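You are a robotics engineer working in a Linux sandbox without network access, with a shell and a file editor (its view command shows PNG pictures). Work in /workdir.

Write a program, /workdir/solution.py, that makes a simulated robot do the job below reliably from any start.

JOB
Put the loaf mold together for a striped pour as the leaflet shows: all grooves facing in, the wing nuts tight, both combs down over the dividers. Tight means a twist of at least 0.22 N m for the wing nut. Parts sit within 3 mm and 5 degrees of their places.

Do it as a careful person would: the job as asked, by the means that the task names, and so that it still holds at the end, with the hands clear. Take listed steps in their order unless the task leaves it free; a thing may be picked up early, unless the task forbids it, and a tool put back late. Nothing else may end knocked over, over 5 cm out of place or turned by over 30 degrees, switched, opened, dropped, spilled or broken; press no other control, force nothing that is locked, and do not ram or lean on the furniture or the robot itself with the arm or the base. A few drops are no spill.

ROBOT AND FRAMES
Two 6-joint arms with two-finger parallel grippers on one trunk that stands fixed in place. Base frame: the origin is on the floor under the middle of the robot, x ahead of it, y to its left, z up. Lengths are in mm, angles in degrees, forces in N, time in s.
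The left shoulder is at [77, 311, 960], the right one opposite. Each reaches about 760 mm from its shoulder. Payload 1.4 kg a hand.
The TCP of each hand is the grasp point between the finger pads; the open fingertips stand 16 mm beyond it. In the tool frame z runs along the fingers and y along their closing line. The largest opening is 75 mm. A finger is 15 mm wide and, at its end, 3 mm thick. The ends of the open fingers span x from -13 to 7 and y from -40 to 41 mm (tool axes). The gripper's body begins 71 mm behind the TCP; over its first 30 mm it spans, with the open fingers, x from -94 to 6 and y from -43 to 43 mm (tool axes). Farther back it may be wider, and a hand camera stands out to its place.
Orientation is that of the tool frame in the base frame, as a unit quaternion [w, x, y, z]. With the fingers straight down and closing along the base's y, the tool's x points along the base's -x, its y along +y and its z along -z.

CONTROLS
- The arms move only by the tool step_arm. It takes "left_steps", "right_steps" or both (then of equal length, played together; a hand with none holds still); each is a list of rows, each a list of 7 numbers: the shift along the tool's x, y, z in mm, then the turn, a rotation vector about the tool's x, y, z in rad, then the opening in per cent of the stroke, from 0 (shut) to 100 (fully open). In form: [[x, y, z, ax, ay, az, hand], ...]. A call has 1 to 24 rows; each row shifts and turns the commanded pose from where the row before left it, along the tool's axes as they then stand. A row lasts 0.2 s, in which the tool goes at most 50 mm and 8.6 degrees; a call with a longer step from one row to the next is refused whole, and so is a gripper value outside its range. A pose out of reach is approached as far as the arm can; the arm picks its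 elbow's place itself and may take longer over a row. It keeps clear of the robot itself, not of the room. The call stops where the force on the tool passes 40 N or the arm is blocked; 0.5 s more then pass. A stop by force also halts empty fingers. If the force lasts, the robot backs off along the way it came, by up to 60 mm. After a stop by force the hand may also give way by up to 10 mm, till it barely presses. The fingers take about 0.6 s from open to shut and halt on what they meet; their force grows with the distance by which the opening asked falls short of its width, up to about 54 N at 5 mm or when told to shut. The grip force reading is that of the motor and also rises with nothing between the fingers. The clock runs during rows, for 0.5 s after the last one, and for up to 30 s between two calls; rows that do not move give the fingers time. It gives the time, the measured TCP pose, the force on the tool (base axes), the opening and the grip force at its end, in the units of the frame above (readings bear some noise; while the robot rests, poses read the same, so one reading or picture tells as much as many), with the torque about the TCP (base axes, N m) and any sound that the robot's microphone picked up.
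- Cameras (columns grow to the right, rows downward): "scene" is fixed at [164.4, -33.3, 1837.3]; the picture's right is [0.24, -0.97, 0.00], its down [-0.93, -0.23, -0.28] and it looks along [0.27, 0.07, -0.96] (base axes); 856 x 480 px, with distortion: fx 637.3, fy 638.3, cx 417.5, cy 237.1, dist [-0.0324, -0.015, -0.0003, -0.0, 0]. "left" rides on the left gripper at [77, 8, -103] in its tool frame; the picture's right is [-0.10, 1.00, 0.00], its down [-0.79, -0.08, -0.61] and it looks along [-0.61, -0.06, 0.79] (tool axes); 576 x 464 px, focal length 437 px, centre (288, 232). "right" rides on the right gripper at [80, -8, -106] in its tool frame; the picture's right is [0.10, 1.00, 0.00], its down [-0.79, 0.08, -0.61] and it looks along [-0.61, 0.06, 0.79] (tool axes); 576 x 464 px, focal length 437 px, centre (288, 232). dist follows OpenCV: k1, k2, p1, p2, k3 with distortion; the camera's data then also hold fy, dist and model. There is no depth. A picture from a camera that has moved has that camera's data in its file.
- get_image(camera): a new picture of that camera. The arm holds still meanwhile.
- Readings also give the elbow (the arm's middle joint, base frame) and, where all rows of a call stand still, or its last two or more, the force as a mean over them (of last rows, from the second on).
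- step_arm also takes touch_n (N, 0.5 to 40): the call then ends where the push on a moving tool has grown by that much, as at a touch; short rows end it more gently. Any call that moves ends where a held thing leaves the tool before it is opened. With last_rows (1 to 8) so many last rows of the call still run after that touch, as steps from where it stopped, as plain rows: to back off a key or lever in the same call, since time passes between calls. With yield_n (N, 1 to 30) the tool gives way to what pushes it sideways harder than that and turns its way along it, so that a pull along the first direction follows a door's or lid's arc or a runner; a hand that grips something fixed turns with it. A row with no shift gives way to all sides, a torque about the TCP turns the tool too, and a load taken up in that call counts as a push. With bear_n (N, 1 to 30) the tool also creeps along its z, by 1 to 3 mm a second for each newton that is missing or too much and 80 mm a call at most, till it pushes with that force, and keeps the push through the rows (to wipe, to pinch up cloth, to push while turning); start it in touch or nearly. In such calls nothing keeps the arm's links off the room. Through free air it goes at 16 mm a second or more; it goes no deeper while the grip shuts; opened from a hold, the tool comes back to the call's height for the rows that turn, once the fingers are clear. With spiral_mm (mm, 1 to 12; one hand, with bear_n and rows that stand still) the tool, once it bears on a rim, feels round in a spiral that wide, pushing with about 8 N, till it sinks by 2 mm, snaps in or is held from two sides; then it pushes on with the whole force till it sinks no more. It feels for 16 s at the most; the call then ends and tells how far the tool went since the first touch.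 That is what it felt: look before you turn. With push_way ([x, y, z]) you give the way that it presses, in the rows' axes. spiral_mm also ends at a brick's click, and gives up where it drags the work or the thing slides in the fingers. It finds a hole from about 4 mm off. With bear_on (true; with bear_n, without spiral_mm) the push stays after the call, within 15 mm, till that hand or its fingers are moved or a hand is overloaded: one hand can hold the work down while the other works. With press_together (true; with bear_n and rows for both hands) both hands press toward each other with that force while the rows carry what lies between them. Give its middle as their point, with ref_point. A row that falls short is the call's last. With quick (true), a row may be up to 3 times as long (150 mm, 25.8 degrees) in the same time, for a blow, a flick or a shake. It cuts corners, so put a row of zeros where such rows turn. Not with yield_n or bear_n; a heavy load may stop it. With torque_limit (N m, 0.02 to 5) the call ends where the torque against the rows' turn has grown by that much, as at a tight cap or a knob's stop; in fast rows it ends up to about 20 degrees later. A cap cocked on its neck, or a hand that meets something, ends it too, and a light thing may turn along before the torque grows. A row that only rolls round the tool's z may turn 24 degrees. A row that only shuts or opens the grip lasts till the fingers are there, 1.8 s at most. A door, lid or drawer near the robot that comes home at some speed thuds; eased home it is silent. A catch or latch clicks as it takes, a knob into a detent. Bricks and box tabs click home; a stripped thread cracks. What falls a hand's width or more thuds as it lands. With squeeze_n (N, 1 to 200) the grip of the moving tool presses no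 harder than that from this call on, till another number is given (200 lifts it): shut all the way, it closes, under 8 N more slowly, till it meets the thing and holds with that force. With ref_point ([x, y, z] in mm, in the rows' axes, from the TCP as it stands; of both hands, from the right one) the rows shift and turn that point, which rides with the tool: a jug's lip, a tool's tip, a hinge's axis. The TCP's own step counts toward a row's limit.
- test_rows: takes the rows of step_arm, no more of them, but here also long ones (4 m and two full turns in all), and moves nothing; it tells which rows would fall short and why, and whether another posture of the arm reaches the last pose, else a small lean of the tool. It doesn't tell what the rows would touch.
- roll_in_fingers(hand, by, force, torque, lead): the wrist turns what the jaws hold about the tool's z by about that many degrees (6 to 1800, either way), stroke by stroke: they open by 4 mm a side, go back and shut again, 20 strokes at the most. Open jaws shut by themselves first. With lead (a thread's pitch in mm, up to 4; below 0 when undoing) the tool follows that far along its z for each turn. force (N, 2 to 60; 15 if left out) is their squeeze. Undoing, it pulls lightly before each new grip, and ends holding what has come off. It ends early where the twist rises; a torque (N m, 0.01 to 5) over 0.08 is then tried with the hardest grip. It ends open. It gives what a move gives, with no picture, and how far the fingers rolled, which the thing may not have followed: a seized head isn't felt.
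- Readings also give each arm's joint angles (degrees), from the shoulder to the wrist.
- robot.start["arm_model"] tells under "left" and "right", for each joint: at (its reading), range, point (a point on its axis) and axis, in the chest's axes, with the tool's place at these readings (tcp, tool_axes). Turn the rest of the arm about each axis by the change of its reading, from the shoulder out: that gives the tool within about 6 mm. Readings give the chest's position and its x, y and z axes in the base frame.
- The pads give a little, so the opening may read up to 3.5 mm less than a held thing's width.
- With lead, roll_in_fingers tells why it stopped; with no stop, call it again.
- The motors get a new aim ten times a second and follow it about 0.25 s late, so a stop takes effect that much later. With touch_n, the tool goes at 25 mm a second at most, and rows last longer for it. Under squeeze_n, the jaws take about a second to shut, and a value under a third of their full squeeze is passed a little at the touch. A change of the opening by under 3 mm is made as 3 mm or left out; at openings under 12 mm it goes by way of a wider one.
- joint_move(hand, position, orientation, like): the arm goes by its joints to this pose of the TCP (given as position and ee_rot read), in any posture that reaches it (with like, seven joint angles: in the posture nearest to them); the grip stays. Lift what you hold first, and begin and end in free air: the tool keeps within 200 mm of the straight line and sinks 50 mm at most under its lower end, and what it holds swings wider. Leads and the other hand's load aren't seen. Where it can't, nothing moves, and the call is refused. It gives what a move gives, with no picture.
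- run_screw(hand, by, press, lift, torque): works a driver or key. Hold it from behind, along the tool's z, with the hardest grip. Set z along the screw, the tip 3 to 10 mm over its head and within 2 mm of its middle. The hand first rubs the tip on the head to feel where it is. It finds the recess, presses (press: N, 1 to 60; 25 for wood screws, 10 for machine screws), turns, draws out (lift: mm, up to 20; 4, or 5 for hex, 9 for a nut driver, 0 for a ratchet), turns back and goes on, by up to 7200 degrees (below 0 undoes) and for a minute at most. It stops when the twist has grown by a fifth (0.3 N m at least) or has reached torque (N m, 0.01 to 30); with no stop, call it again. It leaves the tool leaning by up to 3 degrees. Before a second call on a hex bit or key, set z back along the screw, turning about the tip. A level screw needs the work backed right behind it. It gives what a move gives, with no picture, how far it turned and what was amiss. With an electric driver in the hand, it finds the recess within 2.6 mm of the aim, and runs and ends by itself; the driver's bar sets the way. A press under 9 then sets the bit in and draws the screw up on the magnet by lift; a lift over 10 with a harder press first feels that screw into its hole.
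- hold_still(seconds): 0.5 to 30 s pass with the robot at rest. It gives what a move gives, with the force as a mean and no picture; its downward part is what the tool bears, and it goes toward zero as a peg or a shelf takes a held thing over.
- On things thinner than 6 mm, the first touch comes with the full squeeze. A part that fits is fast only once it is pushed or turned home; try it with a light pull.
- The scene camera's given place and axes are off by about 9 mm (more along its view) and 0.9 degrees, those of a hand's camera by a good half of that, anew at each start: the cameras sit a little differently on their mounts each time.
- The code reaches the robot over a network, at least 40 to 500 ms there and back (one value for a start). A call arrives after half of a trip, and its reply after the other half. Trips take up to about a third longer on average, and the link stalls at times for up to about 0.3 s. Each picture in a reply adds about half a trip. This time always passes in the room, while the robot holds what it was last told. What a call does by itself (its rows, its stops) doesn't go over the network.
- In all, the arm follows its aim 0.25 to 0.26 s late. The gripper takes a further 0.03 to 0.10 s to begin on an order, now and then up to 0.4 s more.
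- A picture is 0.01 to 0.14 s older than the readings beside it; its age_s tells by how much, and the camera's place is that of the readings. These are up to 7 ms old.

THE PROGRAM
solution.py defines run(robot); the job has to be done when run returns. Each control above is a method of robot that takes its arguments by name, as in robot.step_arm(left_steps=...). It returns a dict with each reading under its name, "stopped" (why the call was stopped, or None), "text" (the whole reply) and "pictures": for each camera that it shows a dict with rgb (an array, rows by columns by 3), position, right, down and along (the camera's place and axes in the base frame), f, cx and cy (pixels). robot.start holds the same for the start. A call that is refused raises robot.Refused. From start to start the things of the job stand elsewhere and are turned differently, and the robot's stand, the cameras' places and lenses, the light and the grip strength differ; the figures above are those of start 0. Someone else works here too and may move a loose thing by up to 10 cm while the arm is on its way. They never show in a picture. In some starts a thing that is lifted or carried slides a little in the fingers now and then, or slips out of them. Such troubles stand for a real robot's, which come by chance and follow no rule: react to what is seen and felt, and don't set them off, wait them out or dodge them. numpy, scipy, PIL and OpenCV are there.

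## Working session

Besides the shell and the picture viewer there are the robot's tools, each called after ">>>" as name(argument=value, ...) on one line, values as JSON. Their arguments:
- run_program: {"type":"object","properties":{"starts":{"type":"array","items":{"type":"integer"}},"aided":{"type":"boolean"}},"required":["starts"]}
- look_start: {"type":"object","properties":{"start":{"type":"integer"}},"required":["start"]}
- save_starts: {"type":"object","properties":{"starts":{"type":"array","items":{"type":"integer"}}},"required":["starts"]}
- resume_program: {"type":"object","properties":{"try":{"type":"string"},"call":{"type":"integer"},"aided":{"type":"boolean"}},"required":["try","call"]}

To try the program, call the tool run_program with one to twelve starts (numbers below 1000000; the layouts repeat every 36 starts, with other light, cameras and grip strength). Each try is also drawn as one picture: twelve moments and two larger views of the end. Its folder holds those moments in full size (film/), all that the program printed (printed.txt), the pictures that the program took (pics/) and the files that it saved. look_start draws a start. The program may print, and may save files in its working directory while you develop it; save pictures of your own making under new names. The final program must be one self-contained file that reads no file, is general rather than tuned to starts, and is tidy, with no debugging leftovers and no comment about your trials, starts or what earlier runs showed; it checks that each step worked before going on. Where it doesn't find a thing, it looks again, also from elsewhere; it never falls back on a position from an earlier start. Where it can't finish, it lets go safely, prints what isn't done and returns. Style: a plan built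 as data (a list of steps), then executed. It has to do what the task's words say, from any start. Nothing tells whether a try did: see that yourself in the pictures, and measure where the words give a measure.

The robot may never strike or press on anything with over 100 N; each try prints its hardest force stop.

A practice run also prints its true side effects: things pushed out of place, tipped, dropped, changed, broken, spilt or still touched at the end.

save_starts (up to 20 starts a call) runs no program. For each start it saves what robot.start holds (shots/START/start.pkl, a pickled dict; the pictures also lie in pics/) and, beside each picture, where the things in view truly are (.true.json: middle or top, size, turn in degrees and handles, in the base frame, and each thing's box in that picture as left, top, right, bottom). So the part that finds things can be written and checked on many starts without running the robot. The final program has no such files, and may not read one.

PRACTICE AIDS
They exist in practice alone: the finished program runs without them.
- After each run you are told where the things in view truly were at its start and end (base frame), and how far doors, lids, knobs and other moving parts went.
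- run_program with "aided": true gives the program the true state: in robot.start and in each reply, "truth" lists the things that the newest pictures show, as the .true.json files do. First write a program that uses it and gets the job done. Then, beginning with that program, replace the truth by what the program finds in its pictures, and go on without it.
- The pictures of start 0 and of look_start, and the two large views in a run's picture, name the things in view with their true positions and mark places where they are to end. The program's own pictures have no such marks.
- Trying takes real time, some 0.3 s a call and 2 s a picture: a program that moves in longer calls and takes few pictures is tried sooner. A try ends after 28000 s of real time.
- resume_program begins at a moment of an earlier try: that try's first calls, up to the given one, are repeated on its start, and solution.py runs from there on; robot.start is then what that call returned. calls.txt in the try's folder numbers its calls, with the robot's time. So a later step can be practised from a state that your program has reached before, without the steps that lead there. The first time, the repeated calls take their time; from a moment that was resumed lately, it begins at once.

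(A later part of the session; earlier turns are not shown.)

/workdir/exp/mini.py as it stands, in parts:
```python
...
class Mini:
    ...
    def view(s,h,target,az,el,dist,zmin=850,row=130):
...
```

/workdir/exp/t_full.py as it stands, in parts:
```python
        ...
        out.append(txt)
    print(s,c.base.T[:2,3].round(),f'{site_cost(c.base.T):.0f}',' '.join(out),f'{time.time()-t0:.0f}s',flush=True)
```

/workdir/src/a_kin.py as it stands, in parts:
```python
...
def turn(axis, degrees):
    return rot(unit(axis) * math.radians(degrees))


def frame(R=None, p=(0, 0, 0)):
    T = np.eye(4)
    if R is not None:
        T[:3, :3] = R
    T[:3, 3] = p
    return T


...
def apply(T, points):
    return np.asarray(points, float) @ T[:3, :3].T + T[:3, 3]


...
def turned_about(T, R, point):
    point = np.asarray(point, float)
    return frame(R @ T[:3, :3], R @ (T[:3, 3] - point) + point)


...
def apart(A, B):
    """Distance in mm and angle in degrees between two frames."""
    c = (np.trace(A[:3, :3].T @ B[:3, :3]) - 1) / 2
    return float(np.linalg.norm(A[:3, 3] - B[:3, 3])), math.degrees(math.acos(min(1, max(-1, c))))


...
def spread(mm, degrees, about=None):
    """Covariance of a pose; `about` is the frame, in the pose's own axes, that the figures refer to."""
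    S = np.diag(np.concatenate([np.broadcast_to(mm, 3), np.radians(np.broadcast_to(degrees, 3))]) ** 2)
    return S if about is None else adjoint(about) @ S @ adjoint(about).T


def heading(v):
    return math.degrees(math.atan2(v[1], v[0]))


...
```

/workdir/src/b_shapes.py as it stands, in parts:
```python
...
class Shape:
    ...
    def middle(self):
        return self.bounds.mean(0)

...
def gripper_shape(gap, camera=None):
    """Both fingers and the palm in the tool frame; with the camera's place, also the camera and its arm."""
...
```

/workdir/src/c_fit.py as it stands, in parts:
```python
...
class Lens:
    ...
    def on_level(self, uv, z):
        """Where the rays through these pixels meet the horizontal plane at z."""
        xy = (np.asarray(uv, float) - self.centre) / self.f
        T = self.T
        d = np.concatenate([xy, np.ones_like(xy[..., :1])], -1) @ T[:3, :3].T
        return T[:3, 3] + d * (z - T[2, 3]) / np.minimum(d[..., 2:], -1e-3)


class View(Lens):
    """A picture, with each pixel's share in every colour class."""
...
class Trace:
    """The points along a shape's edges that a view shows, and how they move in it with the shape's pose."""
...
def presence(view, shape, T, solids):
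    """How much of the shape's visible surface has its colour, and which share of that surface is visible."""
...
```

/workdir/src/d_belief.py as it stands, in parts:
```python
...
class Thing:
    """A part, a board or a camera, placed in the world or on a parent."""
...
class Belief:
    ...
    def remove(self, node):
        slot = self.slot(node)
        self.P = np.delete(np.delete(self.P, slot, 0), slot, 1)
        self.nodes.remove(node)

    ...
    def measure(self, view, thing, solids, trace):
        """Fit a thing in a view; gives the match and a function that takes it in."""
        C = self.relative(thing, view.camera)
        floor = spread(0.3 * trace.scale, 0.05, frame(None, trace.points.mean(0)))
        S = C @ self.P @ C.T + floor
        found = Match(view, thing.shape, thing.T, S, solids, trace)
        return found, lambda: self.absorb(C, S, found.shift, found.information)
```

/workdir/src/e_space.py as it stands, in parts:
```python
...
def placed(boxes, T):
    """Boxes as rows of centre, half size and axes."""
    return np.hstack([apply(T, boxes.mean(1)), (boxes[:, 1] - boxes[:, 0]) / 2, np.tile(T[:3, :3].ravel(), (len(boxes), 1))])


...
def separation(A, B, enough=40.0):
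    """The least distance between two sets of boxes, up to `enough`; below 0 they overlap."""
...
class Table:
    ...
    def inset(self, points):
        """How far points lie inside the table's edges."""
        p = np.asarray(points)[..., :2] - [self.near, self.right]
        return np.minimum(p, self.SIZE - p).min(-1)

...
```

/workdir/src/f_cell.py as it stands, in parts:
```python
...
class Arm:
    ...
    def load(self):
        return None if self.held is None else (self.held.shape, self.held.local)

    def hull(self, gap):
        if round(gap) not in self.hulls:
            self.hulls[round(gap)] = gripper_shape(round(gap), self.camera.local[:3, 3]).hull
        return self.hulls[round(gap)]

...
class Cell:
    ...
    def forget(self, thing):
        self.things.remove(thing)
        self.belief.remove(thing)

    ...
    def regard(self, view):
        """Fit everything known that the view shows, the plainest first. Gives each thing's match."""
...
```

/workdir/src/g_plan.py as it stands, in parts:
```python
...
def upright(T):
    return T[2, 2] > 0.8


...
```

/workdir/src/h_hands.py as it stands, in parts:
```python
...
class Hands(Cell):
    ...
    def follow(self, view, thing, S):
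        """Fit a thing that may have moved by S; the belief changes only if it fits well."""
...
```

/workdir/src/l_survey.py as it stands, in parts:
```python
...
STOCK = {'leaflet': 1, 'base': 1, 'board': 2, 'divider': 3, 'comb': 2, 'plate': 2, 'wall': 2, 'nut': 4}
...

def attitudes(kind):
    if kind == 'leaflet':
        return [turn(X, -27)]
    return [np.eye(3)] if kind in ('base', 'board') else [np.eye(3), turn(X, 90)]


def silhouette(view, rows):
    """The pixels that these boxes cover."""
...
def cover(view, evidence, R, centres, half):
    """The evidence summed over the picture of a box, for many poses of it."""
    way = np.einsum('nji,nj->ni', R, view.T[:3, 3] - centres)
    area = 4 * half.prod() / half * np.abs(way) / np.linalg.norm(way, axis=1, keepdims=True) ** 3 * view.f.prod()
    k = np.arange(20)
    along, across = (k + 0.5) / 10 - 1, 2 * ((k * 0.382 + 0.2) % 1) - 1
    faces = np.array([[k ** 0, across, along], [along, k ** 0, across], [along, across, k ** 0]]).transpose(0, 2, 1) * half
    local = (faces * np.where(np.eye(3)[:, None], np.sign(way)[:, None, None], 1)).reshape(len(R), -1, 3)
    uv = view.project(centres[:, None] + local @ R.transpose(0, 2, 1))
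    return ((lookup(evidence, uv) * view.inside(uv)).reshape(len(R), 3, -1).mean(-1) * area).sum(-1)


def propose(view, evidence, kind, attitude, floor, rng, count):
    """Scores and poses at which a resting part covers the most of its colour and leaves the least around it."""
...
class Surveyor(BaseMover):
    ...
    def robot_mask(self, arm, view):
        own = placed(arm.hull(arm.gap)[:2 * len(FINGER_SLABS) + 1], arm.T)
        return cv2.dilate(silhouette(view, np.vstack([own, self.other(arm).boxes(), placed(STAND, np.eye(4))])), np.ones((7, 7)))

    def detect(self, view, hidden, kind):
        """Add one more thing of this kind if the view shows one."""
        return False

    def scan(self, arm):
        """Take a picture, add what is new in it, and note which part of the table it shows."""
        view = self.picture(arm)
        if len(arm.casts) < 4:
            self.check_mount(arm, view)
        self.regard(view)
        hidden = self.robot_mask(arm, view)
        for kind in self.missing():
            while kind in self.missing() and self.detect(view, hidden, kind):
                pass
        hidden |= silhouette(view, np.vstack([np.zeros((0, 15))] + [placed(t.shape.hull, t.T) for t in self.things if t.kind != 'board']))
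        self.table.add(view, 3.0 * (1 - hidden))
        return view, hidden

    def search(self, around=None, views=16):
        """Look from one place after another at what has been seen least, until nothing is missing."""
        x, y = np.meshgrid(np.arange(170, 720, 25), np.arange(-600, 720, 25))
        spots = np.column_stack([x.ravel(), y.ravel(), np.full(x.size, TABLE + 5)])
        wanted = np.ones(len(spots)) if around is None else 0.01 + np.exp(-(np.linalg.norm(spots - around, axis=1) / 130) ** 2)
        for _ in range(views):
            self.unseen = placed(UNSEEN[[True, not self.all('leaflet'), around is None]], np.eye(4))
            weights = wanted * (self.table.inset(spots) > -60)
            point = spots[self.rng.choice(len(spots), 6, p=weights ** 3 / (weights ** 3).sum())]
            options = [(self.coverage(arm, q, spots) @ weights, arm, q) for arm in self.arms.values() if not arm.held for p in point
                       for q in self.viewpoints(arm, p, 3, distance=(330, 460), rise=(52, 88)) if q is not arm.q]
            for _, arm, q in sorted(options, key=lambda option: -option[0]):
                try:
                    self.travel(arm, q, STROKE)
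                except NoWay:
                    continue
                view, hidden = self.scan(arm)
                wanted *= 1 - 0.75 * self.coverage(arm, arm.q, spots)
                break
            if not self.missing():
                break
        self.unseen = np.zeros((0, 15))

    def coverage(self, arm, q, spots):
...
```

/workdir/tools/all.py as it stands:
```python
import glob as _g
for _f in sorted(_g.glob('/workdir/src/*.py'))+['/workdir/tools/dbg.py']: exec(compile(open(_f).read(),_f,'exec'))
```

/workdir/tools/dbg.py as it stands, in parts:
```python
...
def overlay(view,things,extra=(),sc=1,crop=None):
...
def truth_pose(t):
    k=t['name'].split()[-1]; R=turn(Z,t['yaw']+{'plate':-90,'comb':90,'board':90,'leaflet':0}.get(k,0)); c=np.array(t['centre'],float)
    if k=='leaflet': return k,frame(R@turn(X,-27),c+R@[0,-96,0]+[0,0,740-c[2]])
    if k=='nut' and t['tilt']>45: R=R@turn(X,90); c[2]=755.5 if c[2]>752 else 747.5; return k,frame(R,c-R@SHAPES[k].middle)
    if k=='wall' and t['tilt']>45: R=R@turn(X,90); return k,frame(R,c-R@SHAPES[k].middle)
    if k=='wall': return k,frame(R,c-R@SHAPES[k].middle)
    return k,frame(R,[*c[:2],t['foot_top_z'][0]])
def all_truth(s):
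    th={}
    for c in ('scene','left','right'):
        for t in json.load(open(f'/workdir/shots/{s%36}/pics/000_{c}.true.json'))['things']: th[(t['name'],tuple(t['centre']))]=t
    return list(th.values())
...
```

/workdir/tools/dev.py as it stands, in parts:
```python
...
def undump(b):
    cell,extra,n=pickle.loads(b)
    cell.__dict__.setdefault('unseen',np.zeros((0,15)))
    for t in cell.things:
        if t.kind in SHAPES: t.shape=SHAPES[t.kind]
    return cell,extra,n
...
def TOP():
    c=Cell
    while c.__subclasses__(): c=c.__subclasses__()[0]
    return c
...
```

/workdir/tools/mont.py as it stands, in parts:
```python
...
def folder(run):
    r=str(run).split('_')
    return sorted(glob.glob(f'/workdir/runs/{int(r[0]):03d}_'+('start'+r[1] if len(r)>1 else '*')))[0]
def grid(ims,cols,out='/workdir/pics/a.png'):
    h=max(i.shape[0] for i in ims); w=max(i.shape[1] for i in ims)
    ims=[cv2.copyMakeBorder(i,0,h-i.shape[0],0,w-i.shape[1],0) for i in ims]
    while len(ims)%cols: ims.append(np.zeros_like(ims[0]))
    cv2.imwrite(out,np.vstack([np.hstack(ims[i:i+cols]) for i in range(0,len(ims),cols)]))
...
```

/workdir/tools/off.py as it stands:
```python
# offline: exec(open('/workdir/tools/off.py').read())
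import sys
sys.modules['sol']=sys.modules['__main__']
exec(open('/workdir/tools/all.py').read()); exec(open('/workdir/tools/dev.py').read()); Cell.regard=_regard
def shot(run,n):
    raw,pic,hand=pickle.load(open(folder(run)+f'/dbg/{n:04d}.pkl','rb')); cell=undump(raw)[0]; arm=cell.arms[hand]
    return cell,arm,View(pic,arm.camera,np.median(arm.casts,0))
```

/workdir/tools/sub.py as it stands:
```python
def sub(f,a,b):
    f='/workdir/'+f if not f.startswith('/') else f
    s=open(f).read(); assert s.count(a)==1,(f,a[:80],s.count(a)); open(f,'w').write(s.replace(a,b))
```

View /workdir/pics/a.png

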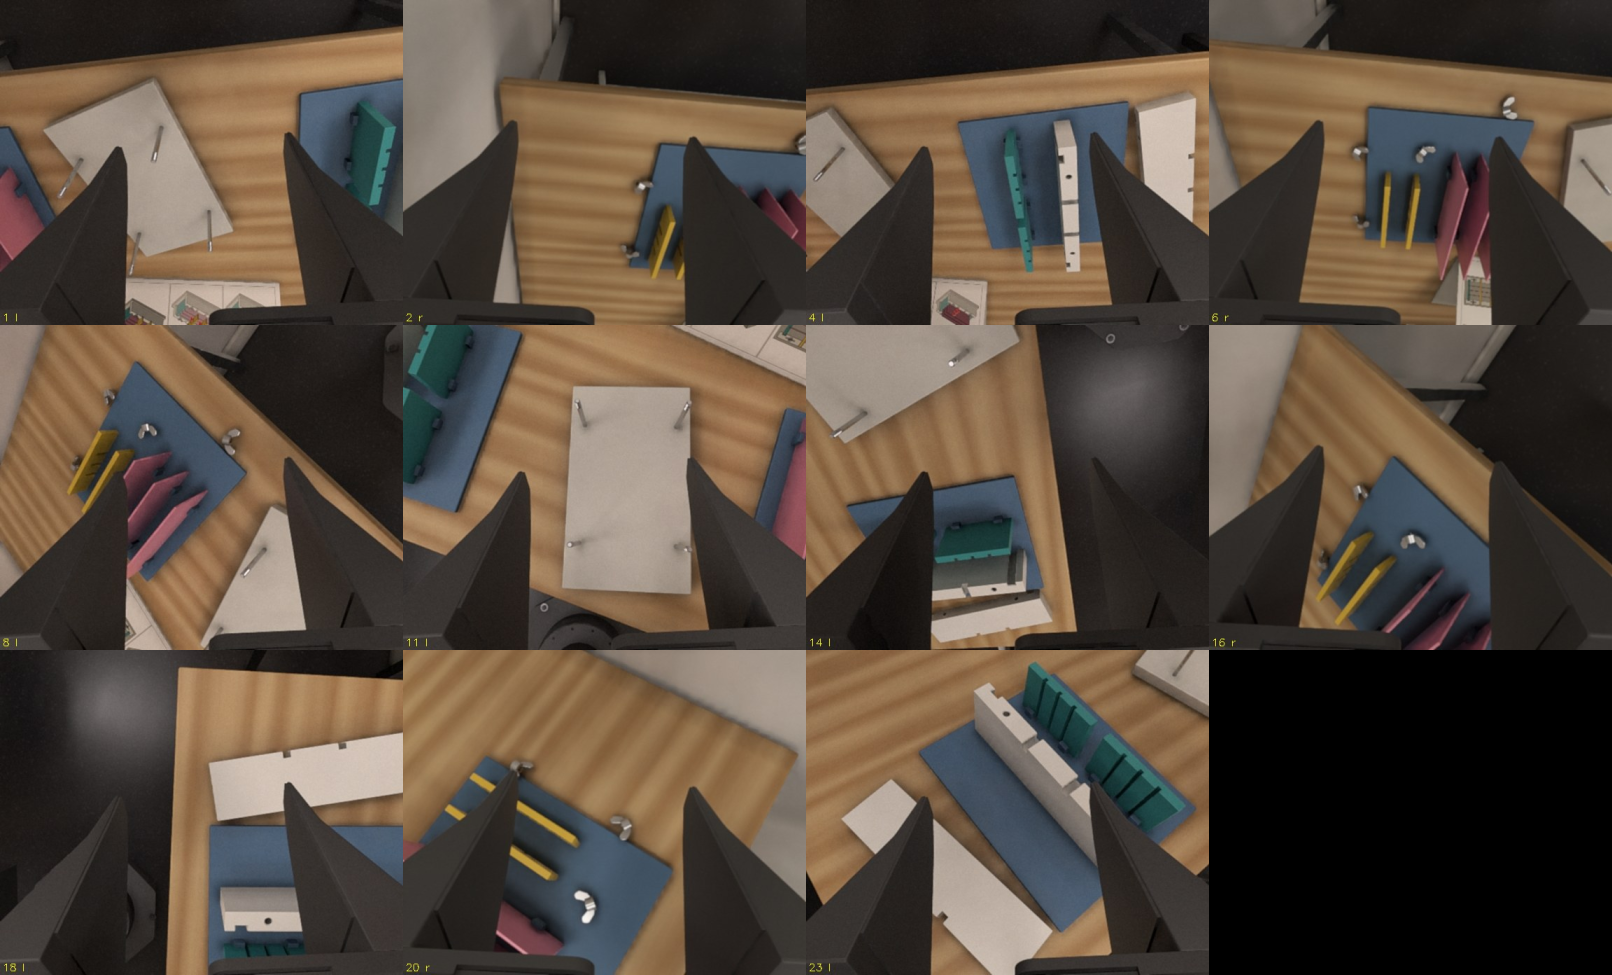

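```bash
cd /workdir; cat > /tmp/ed.py <<'E'
exec(open('/workdir/tools/sub.py').read())
f='src/l_survey.py'
sub(f,'''        """Add one more thing of this kind if the view shows one."""
        return False
''','''        """Add one more thing of this kind if the view shows one."""
        shape, solids = SHAPES[kind], self.solids()
        evidence = self.evidence(view, hidden, kind)
        guesses = [guess for attitude in attitudes(kind) for guess in propose(view, evidence, kind, attitude, self.floor, self.rng, 12 if kind == 'nut' else 4)]
        guesses = [T for score, T in guesses if score > 0.35 * max(s for s, _ in guesses)]
        thing, best = self.add(Thing(kind, np.eye(4)), np.eye(6)), None
        for T in guesses:
            for pose in [T @ flip for flip in FLIPS[kind] if not upright(T) or upright(T @ flip)]:
                self.belief.put(thing, pose, None, first_doubt(kind, pose))
                trace = Trace(view, shape, pose, solids)
                if trace.seen < 14 or presence(view, shape, pose, solids)[1] < SHOWN.get(kind, 0.5):
                    continue
                found = self.belief.measure(view, thing, solids, trace)[0]
                merit = found.seen * (found.support - 0.45)
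                if found.support > 0.66 and merit > (best[0] if best else 0) and self.plausible(view, thing, found, solids):
                    best = merit, pose, found.T
        if best is None:
            self.forget(thing)
            return False
        self.belief.put(thing, best[1], None, first_doubt(kind, best[1]))
        found, take = self.belief.measure(view, thing, solids, Trace(view, shape, best[1], solids))
        take()
        thing.sightings = 1
        note('   found', kind, thing.middle, round(heading(thing.T[:3, 0])), round(thing.T[2, 2], 2), round(found.support, 2), round(found.seen))
        return True

    def evidence(self, view, hidden, kind):
        """Per pixel, how much speaks for an unknown thing of this kind, and how much against."""
        share, colour = view.share, SHAPES[kind].colour
        ground = share['wood'] + (0 if kind == 'board' else share['blue'])
        own = 1 - ground if kind == 'nut' else share['metal' if colour == 'white' else colour]
        known = [placed(t.shape.hull, t.T) for t in self.things if t.kind != 'board' or kind == 'board']
        taken = hidden | cv2.dilate(silhouette(view, np.vstack([np.zeros((0, 15)), *known])), np.ones((5, 5)))
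        if colour in ('white', 'metal'):
            v, u = np.mgrid[:view.size[1], :view.size[0]]
            taken |= self.table.inset(view.on_level(np.stack([u, v], -1), TABLE)) < 0
        return np.float32((own - ground * (0.5 if kind == 'nut' else 1)) * (1 - taken))

    def plausible(self, view, thing, found, solids):
        """The fit pins the thing down, covers its colour, and leaves it clear of everything else."""
        shape, T = thing.shape, found.T
        doubt = np.linalg.inv(found.information + np.linalg.inv(first_doubt(thing.kind, T)))
        others = [placed(t.shape.hull[:1], t.T) for t in self.things if t is not thing and (t.kind == 'board') == (thing.kind == 'board')]
        colour, shown = presence(view, shape, T, solids)
        return (found.surprise < 40 and np.trace(doubt[:3, :3]) < 40 and shown > SHOWN.get(thing.kind, 0.5) and colour > PRESENT.get(thing.kind, 0.65)
                and (not others or separation(placed(shape.hull[:1], T), np.vstack(others)) > -4))
''')
sub(f,'''def attitudes(kind):''','''# The share of a thing that a picture has to show, and of that the share in its colour.
SHOWN = {'leaflet': 0.15, 'board': 0.35, 'nut': 0.7}
PRESENT = {'nut': 0.3, 'board': 0.5, 'leaflet': 0.5}


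def flip(kind, axis):
    return turned_about(np.eye(4), turn(axis, 180), SHAPES[kind].middle)


# The ways in which a part can fill the same box and yet differ.
FLIPS = {kind: [np.eye(4)] + [flip(kind, axis) for axis in {'wall': (Z, X, Y), 'plate': (Z,), 'comb': (X,), 'nut': (X,)}.get(kind, ())] for kind in STOCK}


def first_doubt(kind, T):
    """How far a part may be from a guess at it; it may rest askew on the edge of a board."""
    height, tilt = {'base': (0.3, 0.1), 'board': (0.3, 0.1), 'leaflet': (2, 1.5), 'nut': (2, 10)}.get(kind, (3, 1.5))
    mm, yaw = (3, 14) if kind == 'nut' else (9, 4)
    return spread([mm, mm, height], [tilt, tilt, yaw], frame(T[:3, :3].T, SHAPES[kind].middle))


def attitudes(kind):''')
sub(f,'''        self.regard(view)
        hidden = self.robot_mask(arm, view)
''','''        for thing, found in self.regard(view).items():
            thing.sightings += found.good
            thing.misses = 0 if found.good else thing.misses + (found.seen > 20)
            if thing.misses >= min(2, thing.sightings) and not thing.parent:
                note('   dropped', thing.kind, thing.middle)
                self.forget(thing)
        hidden = self.robot_mask(arm, view)
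''')
sub(f,"def flip(kind, axis)","def flipped(kind, axis)")
sub(f,"[flip(kind, axis) for axis","[flipped(kind, axis) for axis")
sub(f,"np.array([[k ** 0, across, along]","np.array([[k ** 0, across, along]")
E
python /tmp/ed.py
cat > exp/t_det.py <<'E'
exec(open('/workdir/tools/off.py').read())
V=len(sys.argv)>2
def note(*a):
    if V: print(*a)
def report(c,s):
    out=[]; left=list(c.things)
    for t in all_truth(s):
        k,T=truth_pose(t); m=apply(T,SHAPES[k].middle)
        th=min([x for x in left if x.kind==k],key=lambda x:np.linalg.norm(x.middle-m),default=None)
        if th is None or np.linalg.norm(th.middle-m)>40: out.append(f'NO-{k}{m[:2].round()}'); continue
        left.remove(th); d=np.linalg.norm(th.middle-m); a=min(apart(th.T,T@frame(turn(ax,180 if ax is not None else 0) if ax is not None else None))[1] for ax in (None,X,Y,Z))
        fl=k in('wall','plate') and upright(T) and th.T[:3,1]@T[:3,1]<0
        if d>14 or a>(28 if k=='nut' else 6) or fl: out.append(f'{k}:{d:.0f}/{a:.0f}{"F" if fl else ""}')
    return ' '.join(out+[f'+{x.kind}{x.middle[:2].round()}' for x in left])+f' table {c.table.near},{c.table.right}'
for s in eval(sys.argv[1]):
    run=f'26_{s}'; ns=sorted(int(f[-8:-4]) for f in glob.glob(folder(run)+'/dbg/*.pkl')); t0=time.time(); ims=[]
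    c=shot(run,ns[0])[0]; c.__class__=TOP()
    for n in ns:
        raw,pic,hand=pickle.load(open(folder(run)+f'/dbg/{n:04d}.pkl','rb')); d=undump(raw)[0]
        for h,a in c.arms.items(): c.belief.follow(a.tool,d.arms[h].q); a.gap=d.arms[h].gap; a.casts=d.arms[h].casts
        arm=c.arms[hand]; c.picture=lambda a:View(pic,a.camera,np.median(a.casts,0))
        note('view',n); view,_=c.scan(arm); ims.append(cv2.resize(overlay(view,c.things,[(gripper_shape(75),arm.T)]),None,fx=.8,fy=.8,interpolation=cv2.INTER_LINEAR))
    print(s,report(c,s),f'{time.time()-t0:.0f}s',flush=True)
    if V: grid(ims,4)
E
OMP_NUM_THREADS=1 python exp/t_det.py '[4]' v
```

```text
view 1
   found base [490.15  41.18 788.99] 22 1.0 0.96 212
   found plate [430.76 331.7  779.33] -173 1.0 0.94 98
   found nut [313.25 -82.95 748.  ] 94 -0.04 0.67 25
view 2
   found comb [ 579.71 -348.95  759.12] 180 1.0 0.94 78
view 4
   found board [501.28 383.57 744.  ] 5 1.0 0.95 148
   found plate [563.97 345.91 784.98] -174 1.0 0.7 117
   found nut [381.19 397.22 754.58] 140 0.27 0.66 27
view 6
   dropped nut [307.29 -81.78 747.38]
   found divider [ 575.83 -184.39  740.93] -178 0.01 0.67 65
   found comb [ 582.46 -281.07  759.46] -178 1.0 0.83 74
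view 8
   found nut [ 380.51 -168.16  749.75] 68 1.0 0.67 30
view 11
view 14
   dropped nut [382.54 395.7  754.66]
   found nut [389.69 408.95 755.17] 44 -0.12 0.73 22
view 16
   found board [ 532.36 -247.14  744.  ] 2 1.0 0.96 97
view 18
   dropped nut [389.62 408.83 755.1 ]
   found wall [474.82 564.88 753.4 ] -166 -0.0 1.0 128
view 20
   found nut [ 457.59 -282.55  755.53] 143 0.06 0.97 37
   found nut [ 473.68 -380.27  747.46] -27 -0.08 0.9 34
view 23
   found wall [499.14 411.5  783.88] 5 1.0 0.98 159
4 base:20/2 wall:34/2 plate:28/2 wall:30/2 plate:26/1 NO-divider[ 560. -164.] NO-divider[ 560. -204.] NO-divider[ 560. -244.] comb:15/2 comb:15/2 NO-nut[ 621. -388.] nut:16/96 board:28/2 +divider[ 570. -189.] table 312.5,-577.5 27s
```

```bash
cd /workdir; ls; wc -l src/*.py
```

```text
exp
old
pics
runs
shots
solution.py
src
start0
tools
   189 src/a_kin.py
   185 src/b_shapes.py
   304 src/c_fit.py
   175 src/d_belief.py
   153 src/e_space.py
   228 src/f_cell.py
   194 src/g_plan.py
   206 src/h_hands.py
   123 src/i_fitting.py
   175 src/j_nuts.py
   140 src/k_base.py
   204 src/l_survey.py
  2276 total
```

```bash
cd /workdir; cat src/a_kin.py src/b_shapes.py
```

```text
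import math
import time
import numpy as np
import cv2
from scipy.sparse.csgraph import dijkstra
from scipy.spatial.transform import Rotation

# ---------------------------------------------------------------- frames

X, Y, Z = np.eye(3)


def unit(v):
    v = np.asarray(v, float)
    return v / (np.linalg.norm(v) + 1e-12)


def rot(v):
    """Rotation matrix of a rotation vector in radians."""
    return cv2.Rodrigues(np.asarray(v, float).reshape(3, 1))[0]


def rotvec(R):
    return Rotation.from_matrix(R).as_rotvec()


def turn(axis, degrees):
    return rot(unit(axis) * math.radians(degrees))


def frame(R=None, p=(0, 0, 0)):
    T = np.eye(4)
    if R is not None:
        T[:3, :3] = R
    T[:3, 3] = p
    return T


def inv(T):
    return frame(T[:3, :3].T, -T[:3, :3].T @ T[:3, 3])


def apply(T, points):
    return np.asarray(points, float) @ T[:3, :3].T + T[:3, 3]


def shifted(T, d):
    return frame(T[:3, :3], T[:3, 3] + np.asarray(d, float))


def turned_about(T, R, point):
    point = np.asarray(point, float)
    return frame(R @ T[:3, :3], R @ (T[:3, 3] - point) + point)


def between(A, B, s):
    R = rot(s * rotvec(B[:3, :3] @ A[:3, :3].T)) @ A[:3, :3]
    return frame(R, A[:3, 3] + s * (B[:3, 3] - A[:3, 3]))


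def apart(A, B):
    """Distance in mm and angle in degrees between two frames."""
    c = (np.trace(A[:3, :3].T @ B[:3, :3]) - 1) / 2
    return float(np.linalg.norm(A[:3, 3] - B[:3, 3])), math.degrees(math.acos(min(1, max(-1, c))))


def twist(T):
    return np.concatenate([T[:3, 3], rotvec(T[:3, :3])])


def untwist(x):
    return frame(rot(x[3:]), x[:3])


def adjoint(T):
    R, (x, y, z) = T[:3, :3], T[:3, 3]
    A = np.zeros((6, 6))
    A[:3, :3] = A[3:, 3:] = R
    A[:3, 3:] = np.array([[0, -z, y], [z, 0, -x], [-y, x, 0]]) @ R
    return A


def spread(mm, degrees, about=None):
    """Covariance of a pose; `about` is the frame, in the pose's own axes, that the figures refer to."""
    S = np.diag(np.concatenate([np.broadcast_to(mm, 3), np.radians(np.broadcast_to(degrees, 3))]) ** 2)
    return S if about is None else adjoint(about) @ S @ adjoint(about).T


def heading(v):
    return math.degrees(math.atan2(v[1], v[0]))


def wrap(a, period=360.0):
    return (a + period / 2) % period - period / 2


def level(degrees):
    return np.array([math.cos(math.radians(degrees)), math.sin(math.radians(degrees)), 0.0])


def axes_zy(z, y):
    z = unit(z)
    y = unit(y - z * (np.asarray(y, float) @ z))
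    return np.column_stack([np.cross(y, z), y, z])


# ---------------------------------------------------------------- arms

SIDE = {'left': -1, 'right': 1}
OTHER = {'left': 'right', 'right': 'left'}
LIMITS = np.array([[-148, 173], [-88, 118], [2, 175], [-88, 88], [2, 178], [-118, 118]], float)
UPPER, FORE, FORE_BEND = 264.0, math.hypot(245, 60), math.atan2(60, 245)
WRIST, HAND, CRANK = 74.0, 166.3, 44.0
TOOL_DOWN = np.diag([-1.0, 1.0, -1.0])


def shoulder(hand):
    return np.array([60.0, -300.0 * SIDE[hand], 960.0])


def _rx(a):
    c, s = math.cos(a), math.sin(a)
    return np.array([[1, 0, 0], [0, c, -s], [0, s, c]])


def _ry(a):
    c, s = math.cos(a), math.sin(a)
    return np.array([[c, 0, s], [0, 1, 0], [-s, 0, c]])


def _rz(a):
    c, s = math.cos(a), math.sin(a)
    return np.array([[c, -s, 0], [s, c, 0], [0, 0, 1]])


def chain(hand, q):
    """Tool frame, joint points and joint axes for six joint angles."""
    s = SIDE[hand]
    a = np.radians(q)
    R0 = _rz(s * a[0])
    p0 = shoulder(hand)
    p1 = p0 + R0[:, 0] * 20
    R1 = R0 @ _ry(a[1])
    p2 = p1 + R1[:, 2] * UPPER
    R2 = R1 @ _ry(a[2] - math.pi / 2)
    p3 = p2 + R2 @ [245.0, 0, 60.0]
    R3 = R2 @ _ry(a[3] - math.pi / 2)
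    p4 = p3 - R3[:, 2] * WRIST
    R4 = R3 @ _rx(-s * (a[4] - math.pi / 2))
    R5 = R4 @ _rz(-s * a[5])
    T = frame(R5 @ TOOL_DOWN, p4 + R5 @ [-CRANK, 0, -HAND])
    y = R0[:, 1]
    return T, np.array([p0, p1, p2, p3, p4, p4]), np.array([s * Z, y, y, y, -s * R3[:, 0], -s * R4[:, 2]])


def forward(hand, q):
    return chain(hand, q)[0]


def inverse(hand, T):
    """Elbow-up joint angles for a tool frame, or None beyond the arm's length."""
    s = SIDE[hand]
    R5 = T[:3, :3] @ TOOL_DOWN
    w = T[:3, 3] - R5 @ [-CRANK, 0, -HAND] - shoulder(hand)
    az = math.atan2(w[1], w[0])
    M = _rz(-az) @ R5
    pitch = math.atan2(M[0, 2], M[2, 2])
    M = _ry(-pitch) @ M
    yaw = math.atan2(-M[1, 2], M[2, 2])
    M = _rx(-yaw) @ M
    roll = math.atan2(M[1, 0], M[0, 0])
    r = math.hypot(w[0], w[1]) - 20 + WRIST * math.sin(pitch)
    h = w[2] + WRIST * math.cos(pitch)
    c = (r * r + h * h - UPPER ** 2 - FORE ** 2) / (2 * UPPER * FORE)
    if abs(c) > 1:
        return None
    bend = math.acos(c)
    a1 = math.atan2(r, h) - math.atan2(FORE * math.sin(bend), UPPER + FORE * c)
    a2 = bend + FORE_BEND
    q = np.degrees([s * az, a1, a2, pitch + math.pi - a1 - a2, math.pi / 2 - s * yaw, -s * roll])
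    q[3] = wrap(q[3])
    return q


def slack(q):
    """Degrees left to the nearest joint limit; a nearly straight elbow counts as one."""
    if q is None:
        return -99.0
    return float(min((q - LIMITS[:, 0]).min(), (LIMITS[:, 1] - q).min(), (q[2] - 25) * 0.5))


# ---------------------------------------------------------------- shapes of the parts

TABLE = 740.0
BOARD_THICK, BASE_THICK, WALL_HIGH = 8.0, 21.0, 70.0
STUD_X, STUD_Y, STUD_TOP = 78.0, 61.0, 98.0
GROOVE_X, NOTCH_X, NOTCH_DEEP, LANE = 107.0, 33.0, 8.0, 25.0
HUB_RADIUS, HUB_HIGH, WING_THICK = 7.5, 9.6, 3.0
WING = [(7.3, 2.9), (11.6, 4.7), (17.1, 11.2), (17.5, 14.0), (16.0, 18.3), (13.2, 19.2), (9.8, 18.4), (5.6, 9.8)]
BOTH = (-1, 1)
FAR = 999.0


class Shape:
    """Solid boxes, convex edges with their two face normals, and upright rods."""

    def __init__(self, colour, boxes, edges=(), normals=(), rods=(), rounding=0.0):
        self.colour, self.rods, self.rounding = colour, list(rods), rounding
        self.boxes = np.array(boxes, float).reshape(-1, 2, 3)
        self.edges = np.array(edges, float).reshape(-1, 2, 3)
        self.normals = np.array(normals, float).reshape(-1, 2, 3)
        self.bounds = np.array([self.boxes[:, 0].min(0), self.boxes[:, 1].max(0)])
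        self.hull = self.bounds[None]

    @property
    def middle(self):
        return self.bounds.mean(0)

    @property
    def corners(self):
        return np.array([[self.bounds[i, 0], self.bounds[j, 1], self.bounds[k, 2]]
                         for i in (0, 1) for j in (0, 1) for k in (0, 1)])

    def add_edges(self, edges, normals):
        self.edges = np.concatenate([self.edges, edges])
        self.normals = np.concatenate([self.normals, normals])

    def add_ring(self, centre, radius, face, rim=False, sides=12):
        """The mouth of an upright hole, or the rim of an upright cylinder, on the face with this normal."""
        points = np.array([centre + radius * 1.02 * level(360 * k / sides) for k in range(sides + 1)])
        self.add_edges(np.stack([points[:-1], points[1:]], 1),
                       [[face, level(360 * (k + 0.5) / sides) if rim else face] for k in range(sides)])


def joined(items):
    """Merge (low, high, tag) items that continue each other along one axis."""
    for k in (2, 1, 0):
        rest = [j for j in range(3) if j != k]
        merged = []
        for lo, hi, tag in sorted(items, key=lambda it: it[0][k]):
            for m in merged:
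                if m[2] == tag and m[1][k] == lo[k] and all(m[0][j] == lo[j] and m[1][j] == hi[j] for j in rest):
                    m[1][k] = hi[k]
                    break
            else:
                merged.append((list(lo), list(hi), tag))
        items = merged
    return items


def carved(colour, length, thickness, height, rounding=0.0, cuts=()):
    """A block standing on z = 0, less the given boxes."""
    lo, hi = [-length / 2, -thickness / 2, 0.0], [length / 2, thickness / 2, height]
    g = [sorted({lo[k], hi[k]} | {min(max(c[j][k], lo[k]), hi[k]) for c in cuts for j in (0, 1)}) for k in range(3)]
    mid = np.stack(np.meshgrid(*[(np.array(a[1:]) + a[:-1]) / 2 for a in g], indexing='ij'), -1)
    solid = np.ones(mid.shape[:3], bool)
    for a, b in cuts:
        solid &= ~((mid > a) & (mid < b)).all(-1)
    cells = [([g[k][c[k]] for k in range(3)], [g[k][c[k] + 1] for k in range(3)], 0) for c in np.argwhere(solid)]
    lines = []
    for k in range(3):
        a, b = (k + 1) % 3, (k + 2) % 3
        M = np.transpose(np.pad(solid, 1), (k, a, b)).astype(int)[1:-1]
        count = M[:, :-1, :-1] + M[:, 1:, :-1] + M[:, :-1, 1:] + M[:, 1:, 1:]
        for i, j, m in np.argwhere(count == 1):
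            p = np.zeros((2, 3))
            p[:, k], p[:, a], p[:, b] = g[k][i:i + 2], g[a][j], g[b][m]
            n = np.zeros((2, 3))
            n[0, a] = 1 if M[i, j, m:m + 2].any() else -1
            n[1, b] = 1 if M[i, j:j + 2, m].any() else -1
            lines.append((p[0], p[1], tuple(n.ravel())))
    lines = joined(lines)
    return Shape(colour, [c[:2] for c in joined(cells)], [e[:2] for e in lines], [e[2] for e in lines], rounding=rounding)


def cut(x, width, y=(-FAR, FAR), z=(-FAR, FAR)):
    return [x - width / 2, y[0], z[0]], [x + width / 2, y[1], z[1]]


def wall_shape():
    wall = carved('white', 250, 22, WALL_HIGH, 0.0, [cut(s * GROOVE_X, 13, y=(-FAR, -5)) for s in BOTH] +
                  [cut(s * NOTCH_X, 9.5, z=(WALL_HIGH - NOTCH_DEEP, FAR)) for s in BOTH])
    for s in BOTH:
        wall.add_ring(np.array([s * STUD_X, 0, WALL_HIGH]), 3.85, Z)
        wall.add_ring(np.array([s * STUD_X, 0, 0]), 3.85, -Z)
    return wall


def base_shape():
    slab = carved('white', 270, 160, BASE_THICK)
    studs = [(i * STUD_X, j * STUD_Y, BASE_THICK, STUD_TOP - 1, 2.85) for i in BOTH for j in BOTH]
    boxes = [slab.boxes[0]] + [[[x - 2, y - 2, BASE_THICK], [x + 2, y + 2, STUD_TOP]] for x, y, *_ in studs]
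    base = Shape('white', boxes, slab.edges, slab.normals, studs, 0.7)
    base.hull = base.boxes + [[-1, -1, 0], [1, 1, 0]]
    return base


def nut_shape():
    half = WING_THICK / 2
    boxes = [[[-a, -b, 0], [a, b, HUB_HIGH]] for a, b in ((6.7, 3), (5.1, 5.1), (3, 6.7))]
    for s in BOTH:
        for r0, r1, z0, z1 in ((7, 11.5, 5, 12), (9, 15, 9, 16), (11, 17.1, 12, 15), (10.5, 16, 15, 18.8)):
            boxes.append([[min(s * r0, s * r1), -half, z0], [max(s * r0, s * r1), half, z1]])
    nut = Shape('metal', boxes, rods=[(0, 0, 0, HUB_HIGH, HUB_RADIUS)])
    for s in BOTH:
        points = np.array([[s * r, 0, z] for r, z in WING])
            outward = s * unit(np.cross(Y, b - a))
            nut.add_edges([[a + t * half * Y, b + t * half * Y] for t in BOTH], [[t * Y, outward] for t in BOTH])
    for z, face in ((0, -Z), (HUB_HIGH, Z)):
        nut.add_ring(z * Z, HUB_RADIUS, face, rim=True, sides=16)
        nut.add_ring(z * Z, 3.0, face, sides=8)
    nut.bounds = np.array([[-17.5, -HUB_RADIUS, 0], [17.5, HUB_RADIUS, 19.2]])
    nut.hull = np.array([[[-HUB_RADIUS, -HUB_RADIUS, 0], [HUB_RADIUS, HUB_RADIUS, HUB_HIGH]], [[-17.5, -half, 4], [17.5, half, 19.2]]])
    return nut


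def leaflet_shape():
    leaflet = carved('white', 420, 2, 297)
    leaflet.hull = np.array([[[-214, -8, -10], [214, 120, 302]]], float)
    return leaflet


# Every part stands on z = 0 with its length along x and its grooves, if any, toward -y.
SHAPES = {
    'base': base_shape(),
    'wall': wall_shape(),
    'plate': carved('teal', 110.6, 11.8, WALL_HIGH, 0.25, [cut(k * LANE, 5, y=(-FAR, -0.8)) for k in (-1, 0, 1)]),
    'divider': carved('pink', 209, 3, 85, 0.3),
    'comb': carved('yellow', 144, 8, 38, 0.7, [cut(k * LANE, 5.4, z=(-FAR, 24)) for k in (-1, 0, 1)]),
    'nut': nut_shape(),
    'board': carved('blue', 280, 240, BOARD_THICK, 1.2),
    'leaflet': leaflet_shape(),
}
KILOGRAMS = {'wall': 0.35, 'plate': 0.08, 'divider': 0.06, 'comb': 0.04, 'nut': 0.02, 'base': 0.0}


# ---------------------------------------------------------------- shape of the gripper

STROKE, TIP = 75.0, 15.6
# A finger's outer front edge, inner back edge and inner front edge: x, distance from the pad, z.
FINGER_OUTER = [(6.7, 2.2, 13.4), (6.7, 3.05, 10), (6.8, 4.2, 3), (6.9, 5.55, -5), (7.0, 7.1, -14), (7.2, 11.05, -24),
                (7.3, 15.5, -35), (7.5, 20.0, -46)]
FINGER_BACK = [(-5.1, 0, 13.4), (-8.0, 0, 10), (-12.7, 0, 5), (-18.25, 0.1, -1), (-23.3, 0.4, -7), (-28.4, 0.7, -13),
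               (-33.5, 1.0, -19), (-38.5, 1.3, -25)]
FINGER_INNER = [(6.7, 0, 13.4), (6.9, 0.35, -5), (7.3, 2.2, -35)]
# Slabs that enclose a finger: upper z, lower z, reach toward -x, thickness.
FINGER_SLABS = [(14.5, 10, 8, 3.2), (10, 4, 14, 4.3), (4, -4, 21, 5.7), (-4, -14, 30, 7.4), (-14, -22, 37, 10.5),
                (-22, -30, 45, 13.8), (-30, -38, 56, 17), (-38, -48, 74, 21), (-48, -71, 94, 26)]
FINGER_REACH = np.array([5.1, 9, 17, 30, 43, 53, 63, 75, 94])
HAND_BOXES = [([-94, -50, -101], [10, 50, -62]), ([-84, -40, -205], [-6, 40, -101])]


def gripper_shape(gap, camera=None):
    """Both fingers and the palm in the tool frame; with the camera's place, also the camera and its arm."""
    boxes, edges, normals = [], [], []
    for s in BOTH:
        A, B, C = (np.array(line) * [1, s, 1] + s * gap / 2 * Y for line in (FINGER_OUTER, FINGER_BACK, FINGER_INNER))
        edges += [[A[0], C[0]], [C[0], B[0]], C[:2], C[1:]]
        normals += [[X, Z], [-s * Y, Z], [X, -s * Y], [X, -s * Y]]
        for k in range(len(A) - 1):
            edges += [A[k:k + 2], B[k:k + 2]]
            normals += [[X, s * unit(np.cross(X, A[k + 1] - A[k]))], [-s * Y, unit(np.cross(Y, B[k + 1] - B[k]))]]
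        for hi, lo, back, thick in FINGER_SLABS:
            inner, outer = s * gap / 2, s * (gap / 2 + thick)
            boxes.append([[-back, min(inner, outer), lo], [7.5, max(inner, outer), hi]])
    boxes += HAND_BOXES
    if camera is not None:
        boxes += [[camera + [-18, -18, -30], camera + [20, 18, 8]], [[-6, -18, -160], [camera[0], 18, -112]]]
    gripper = Shape('dark', boxes, edges, normals)
    gripper.hull = gripper.boxes.copy()
    for fingers in np.split(gripper.hull[:2 * len(FINGER_SLABS)], 2):
        fingers[:, 0, 0], fingers[0, 1, 2] = -FINGER_REACH, TIP
    return gripper
```

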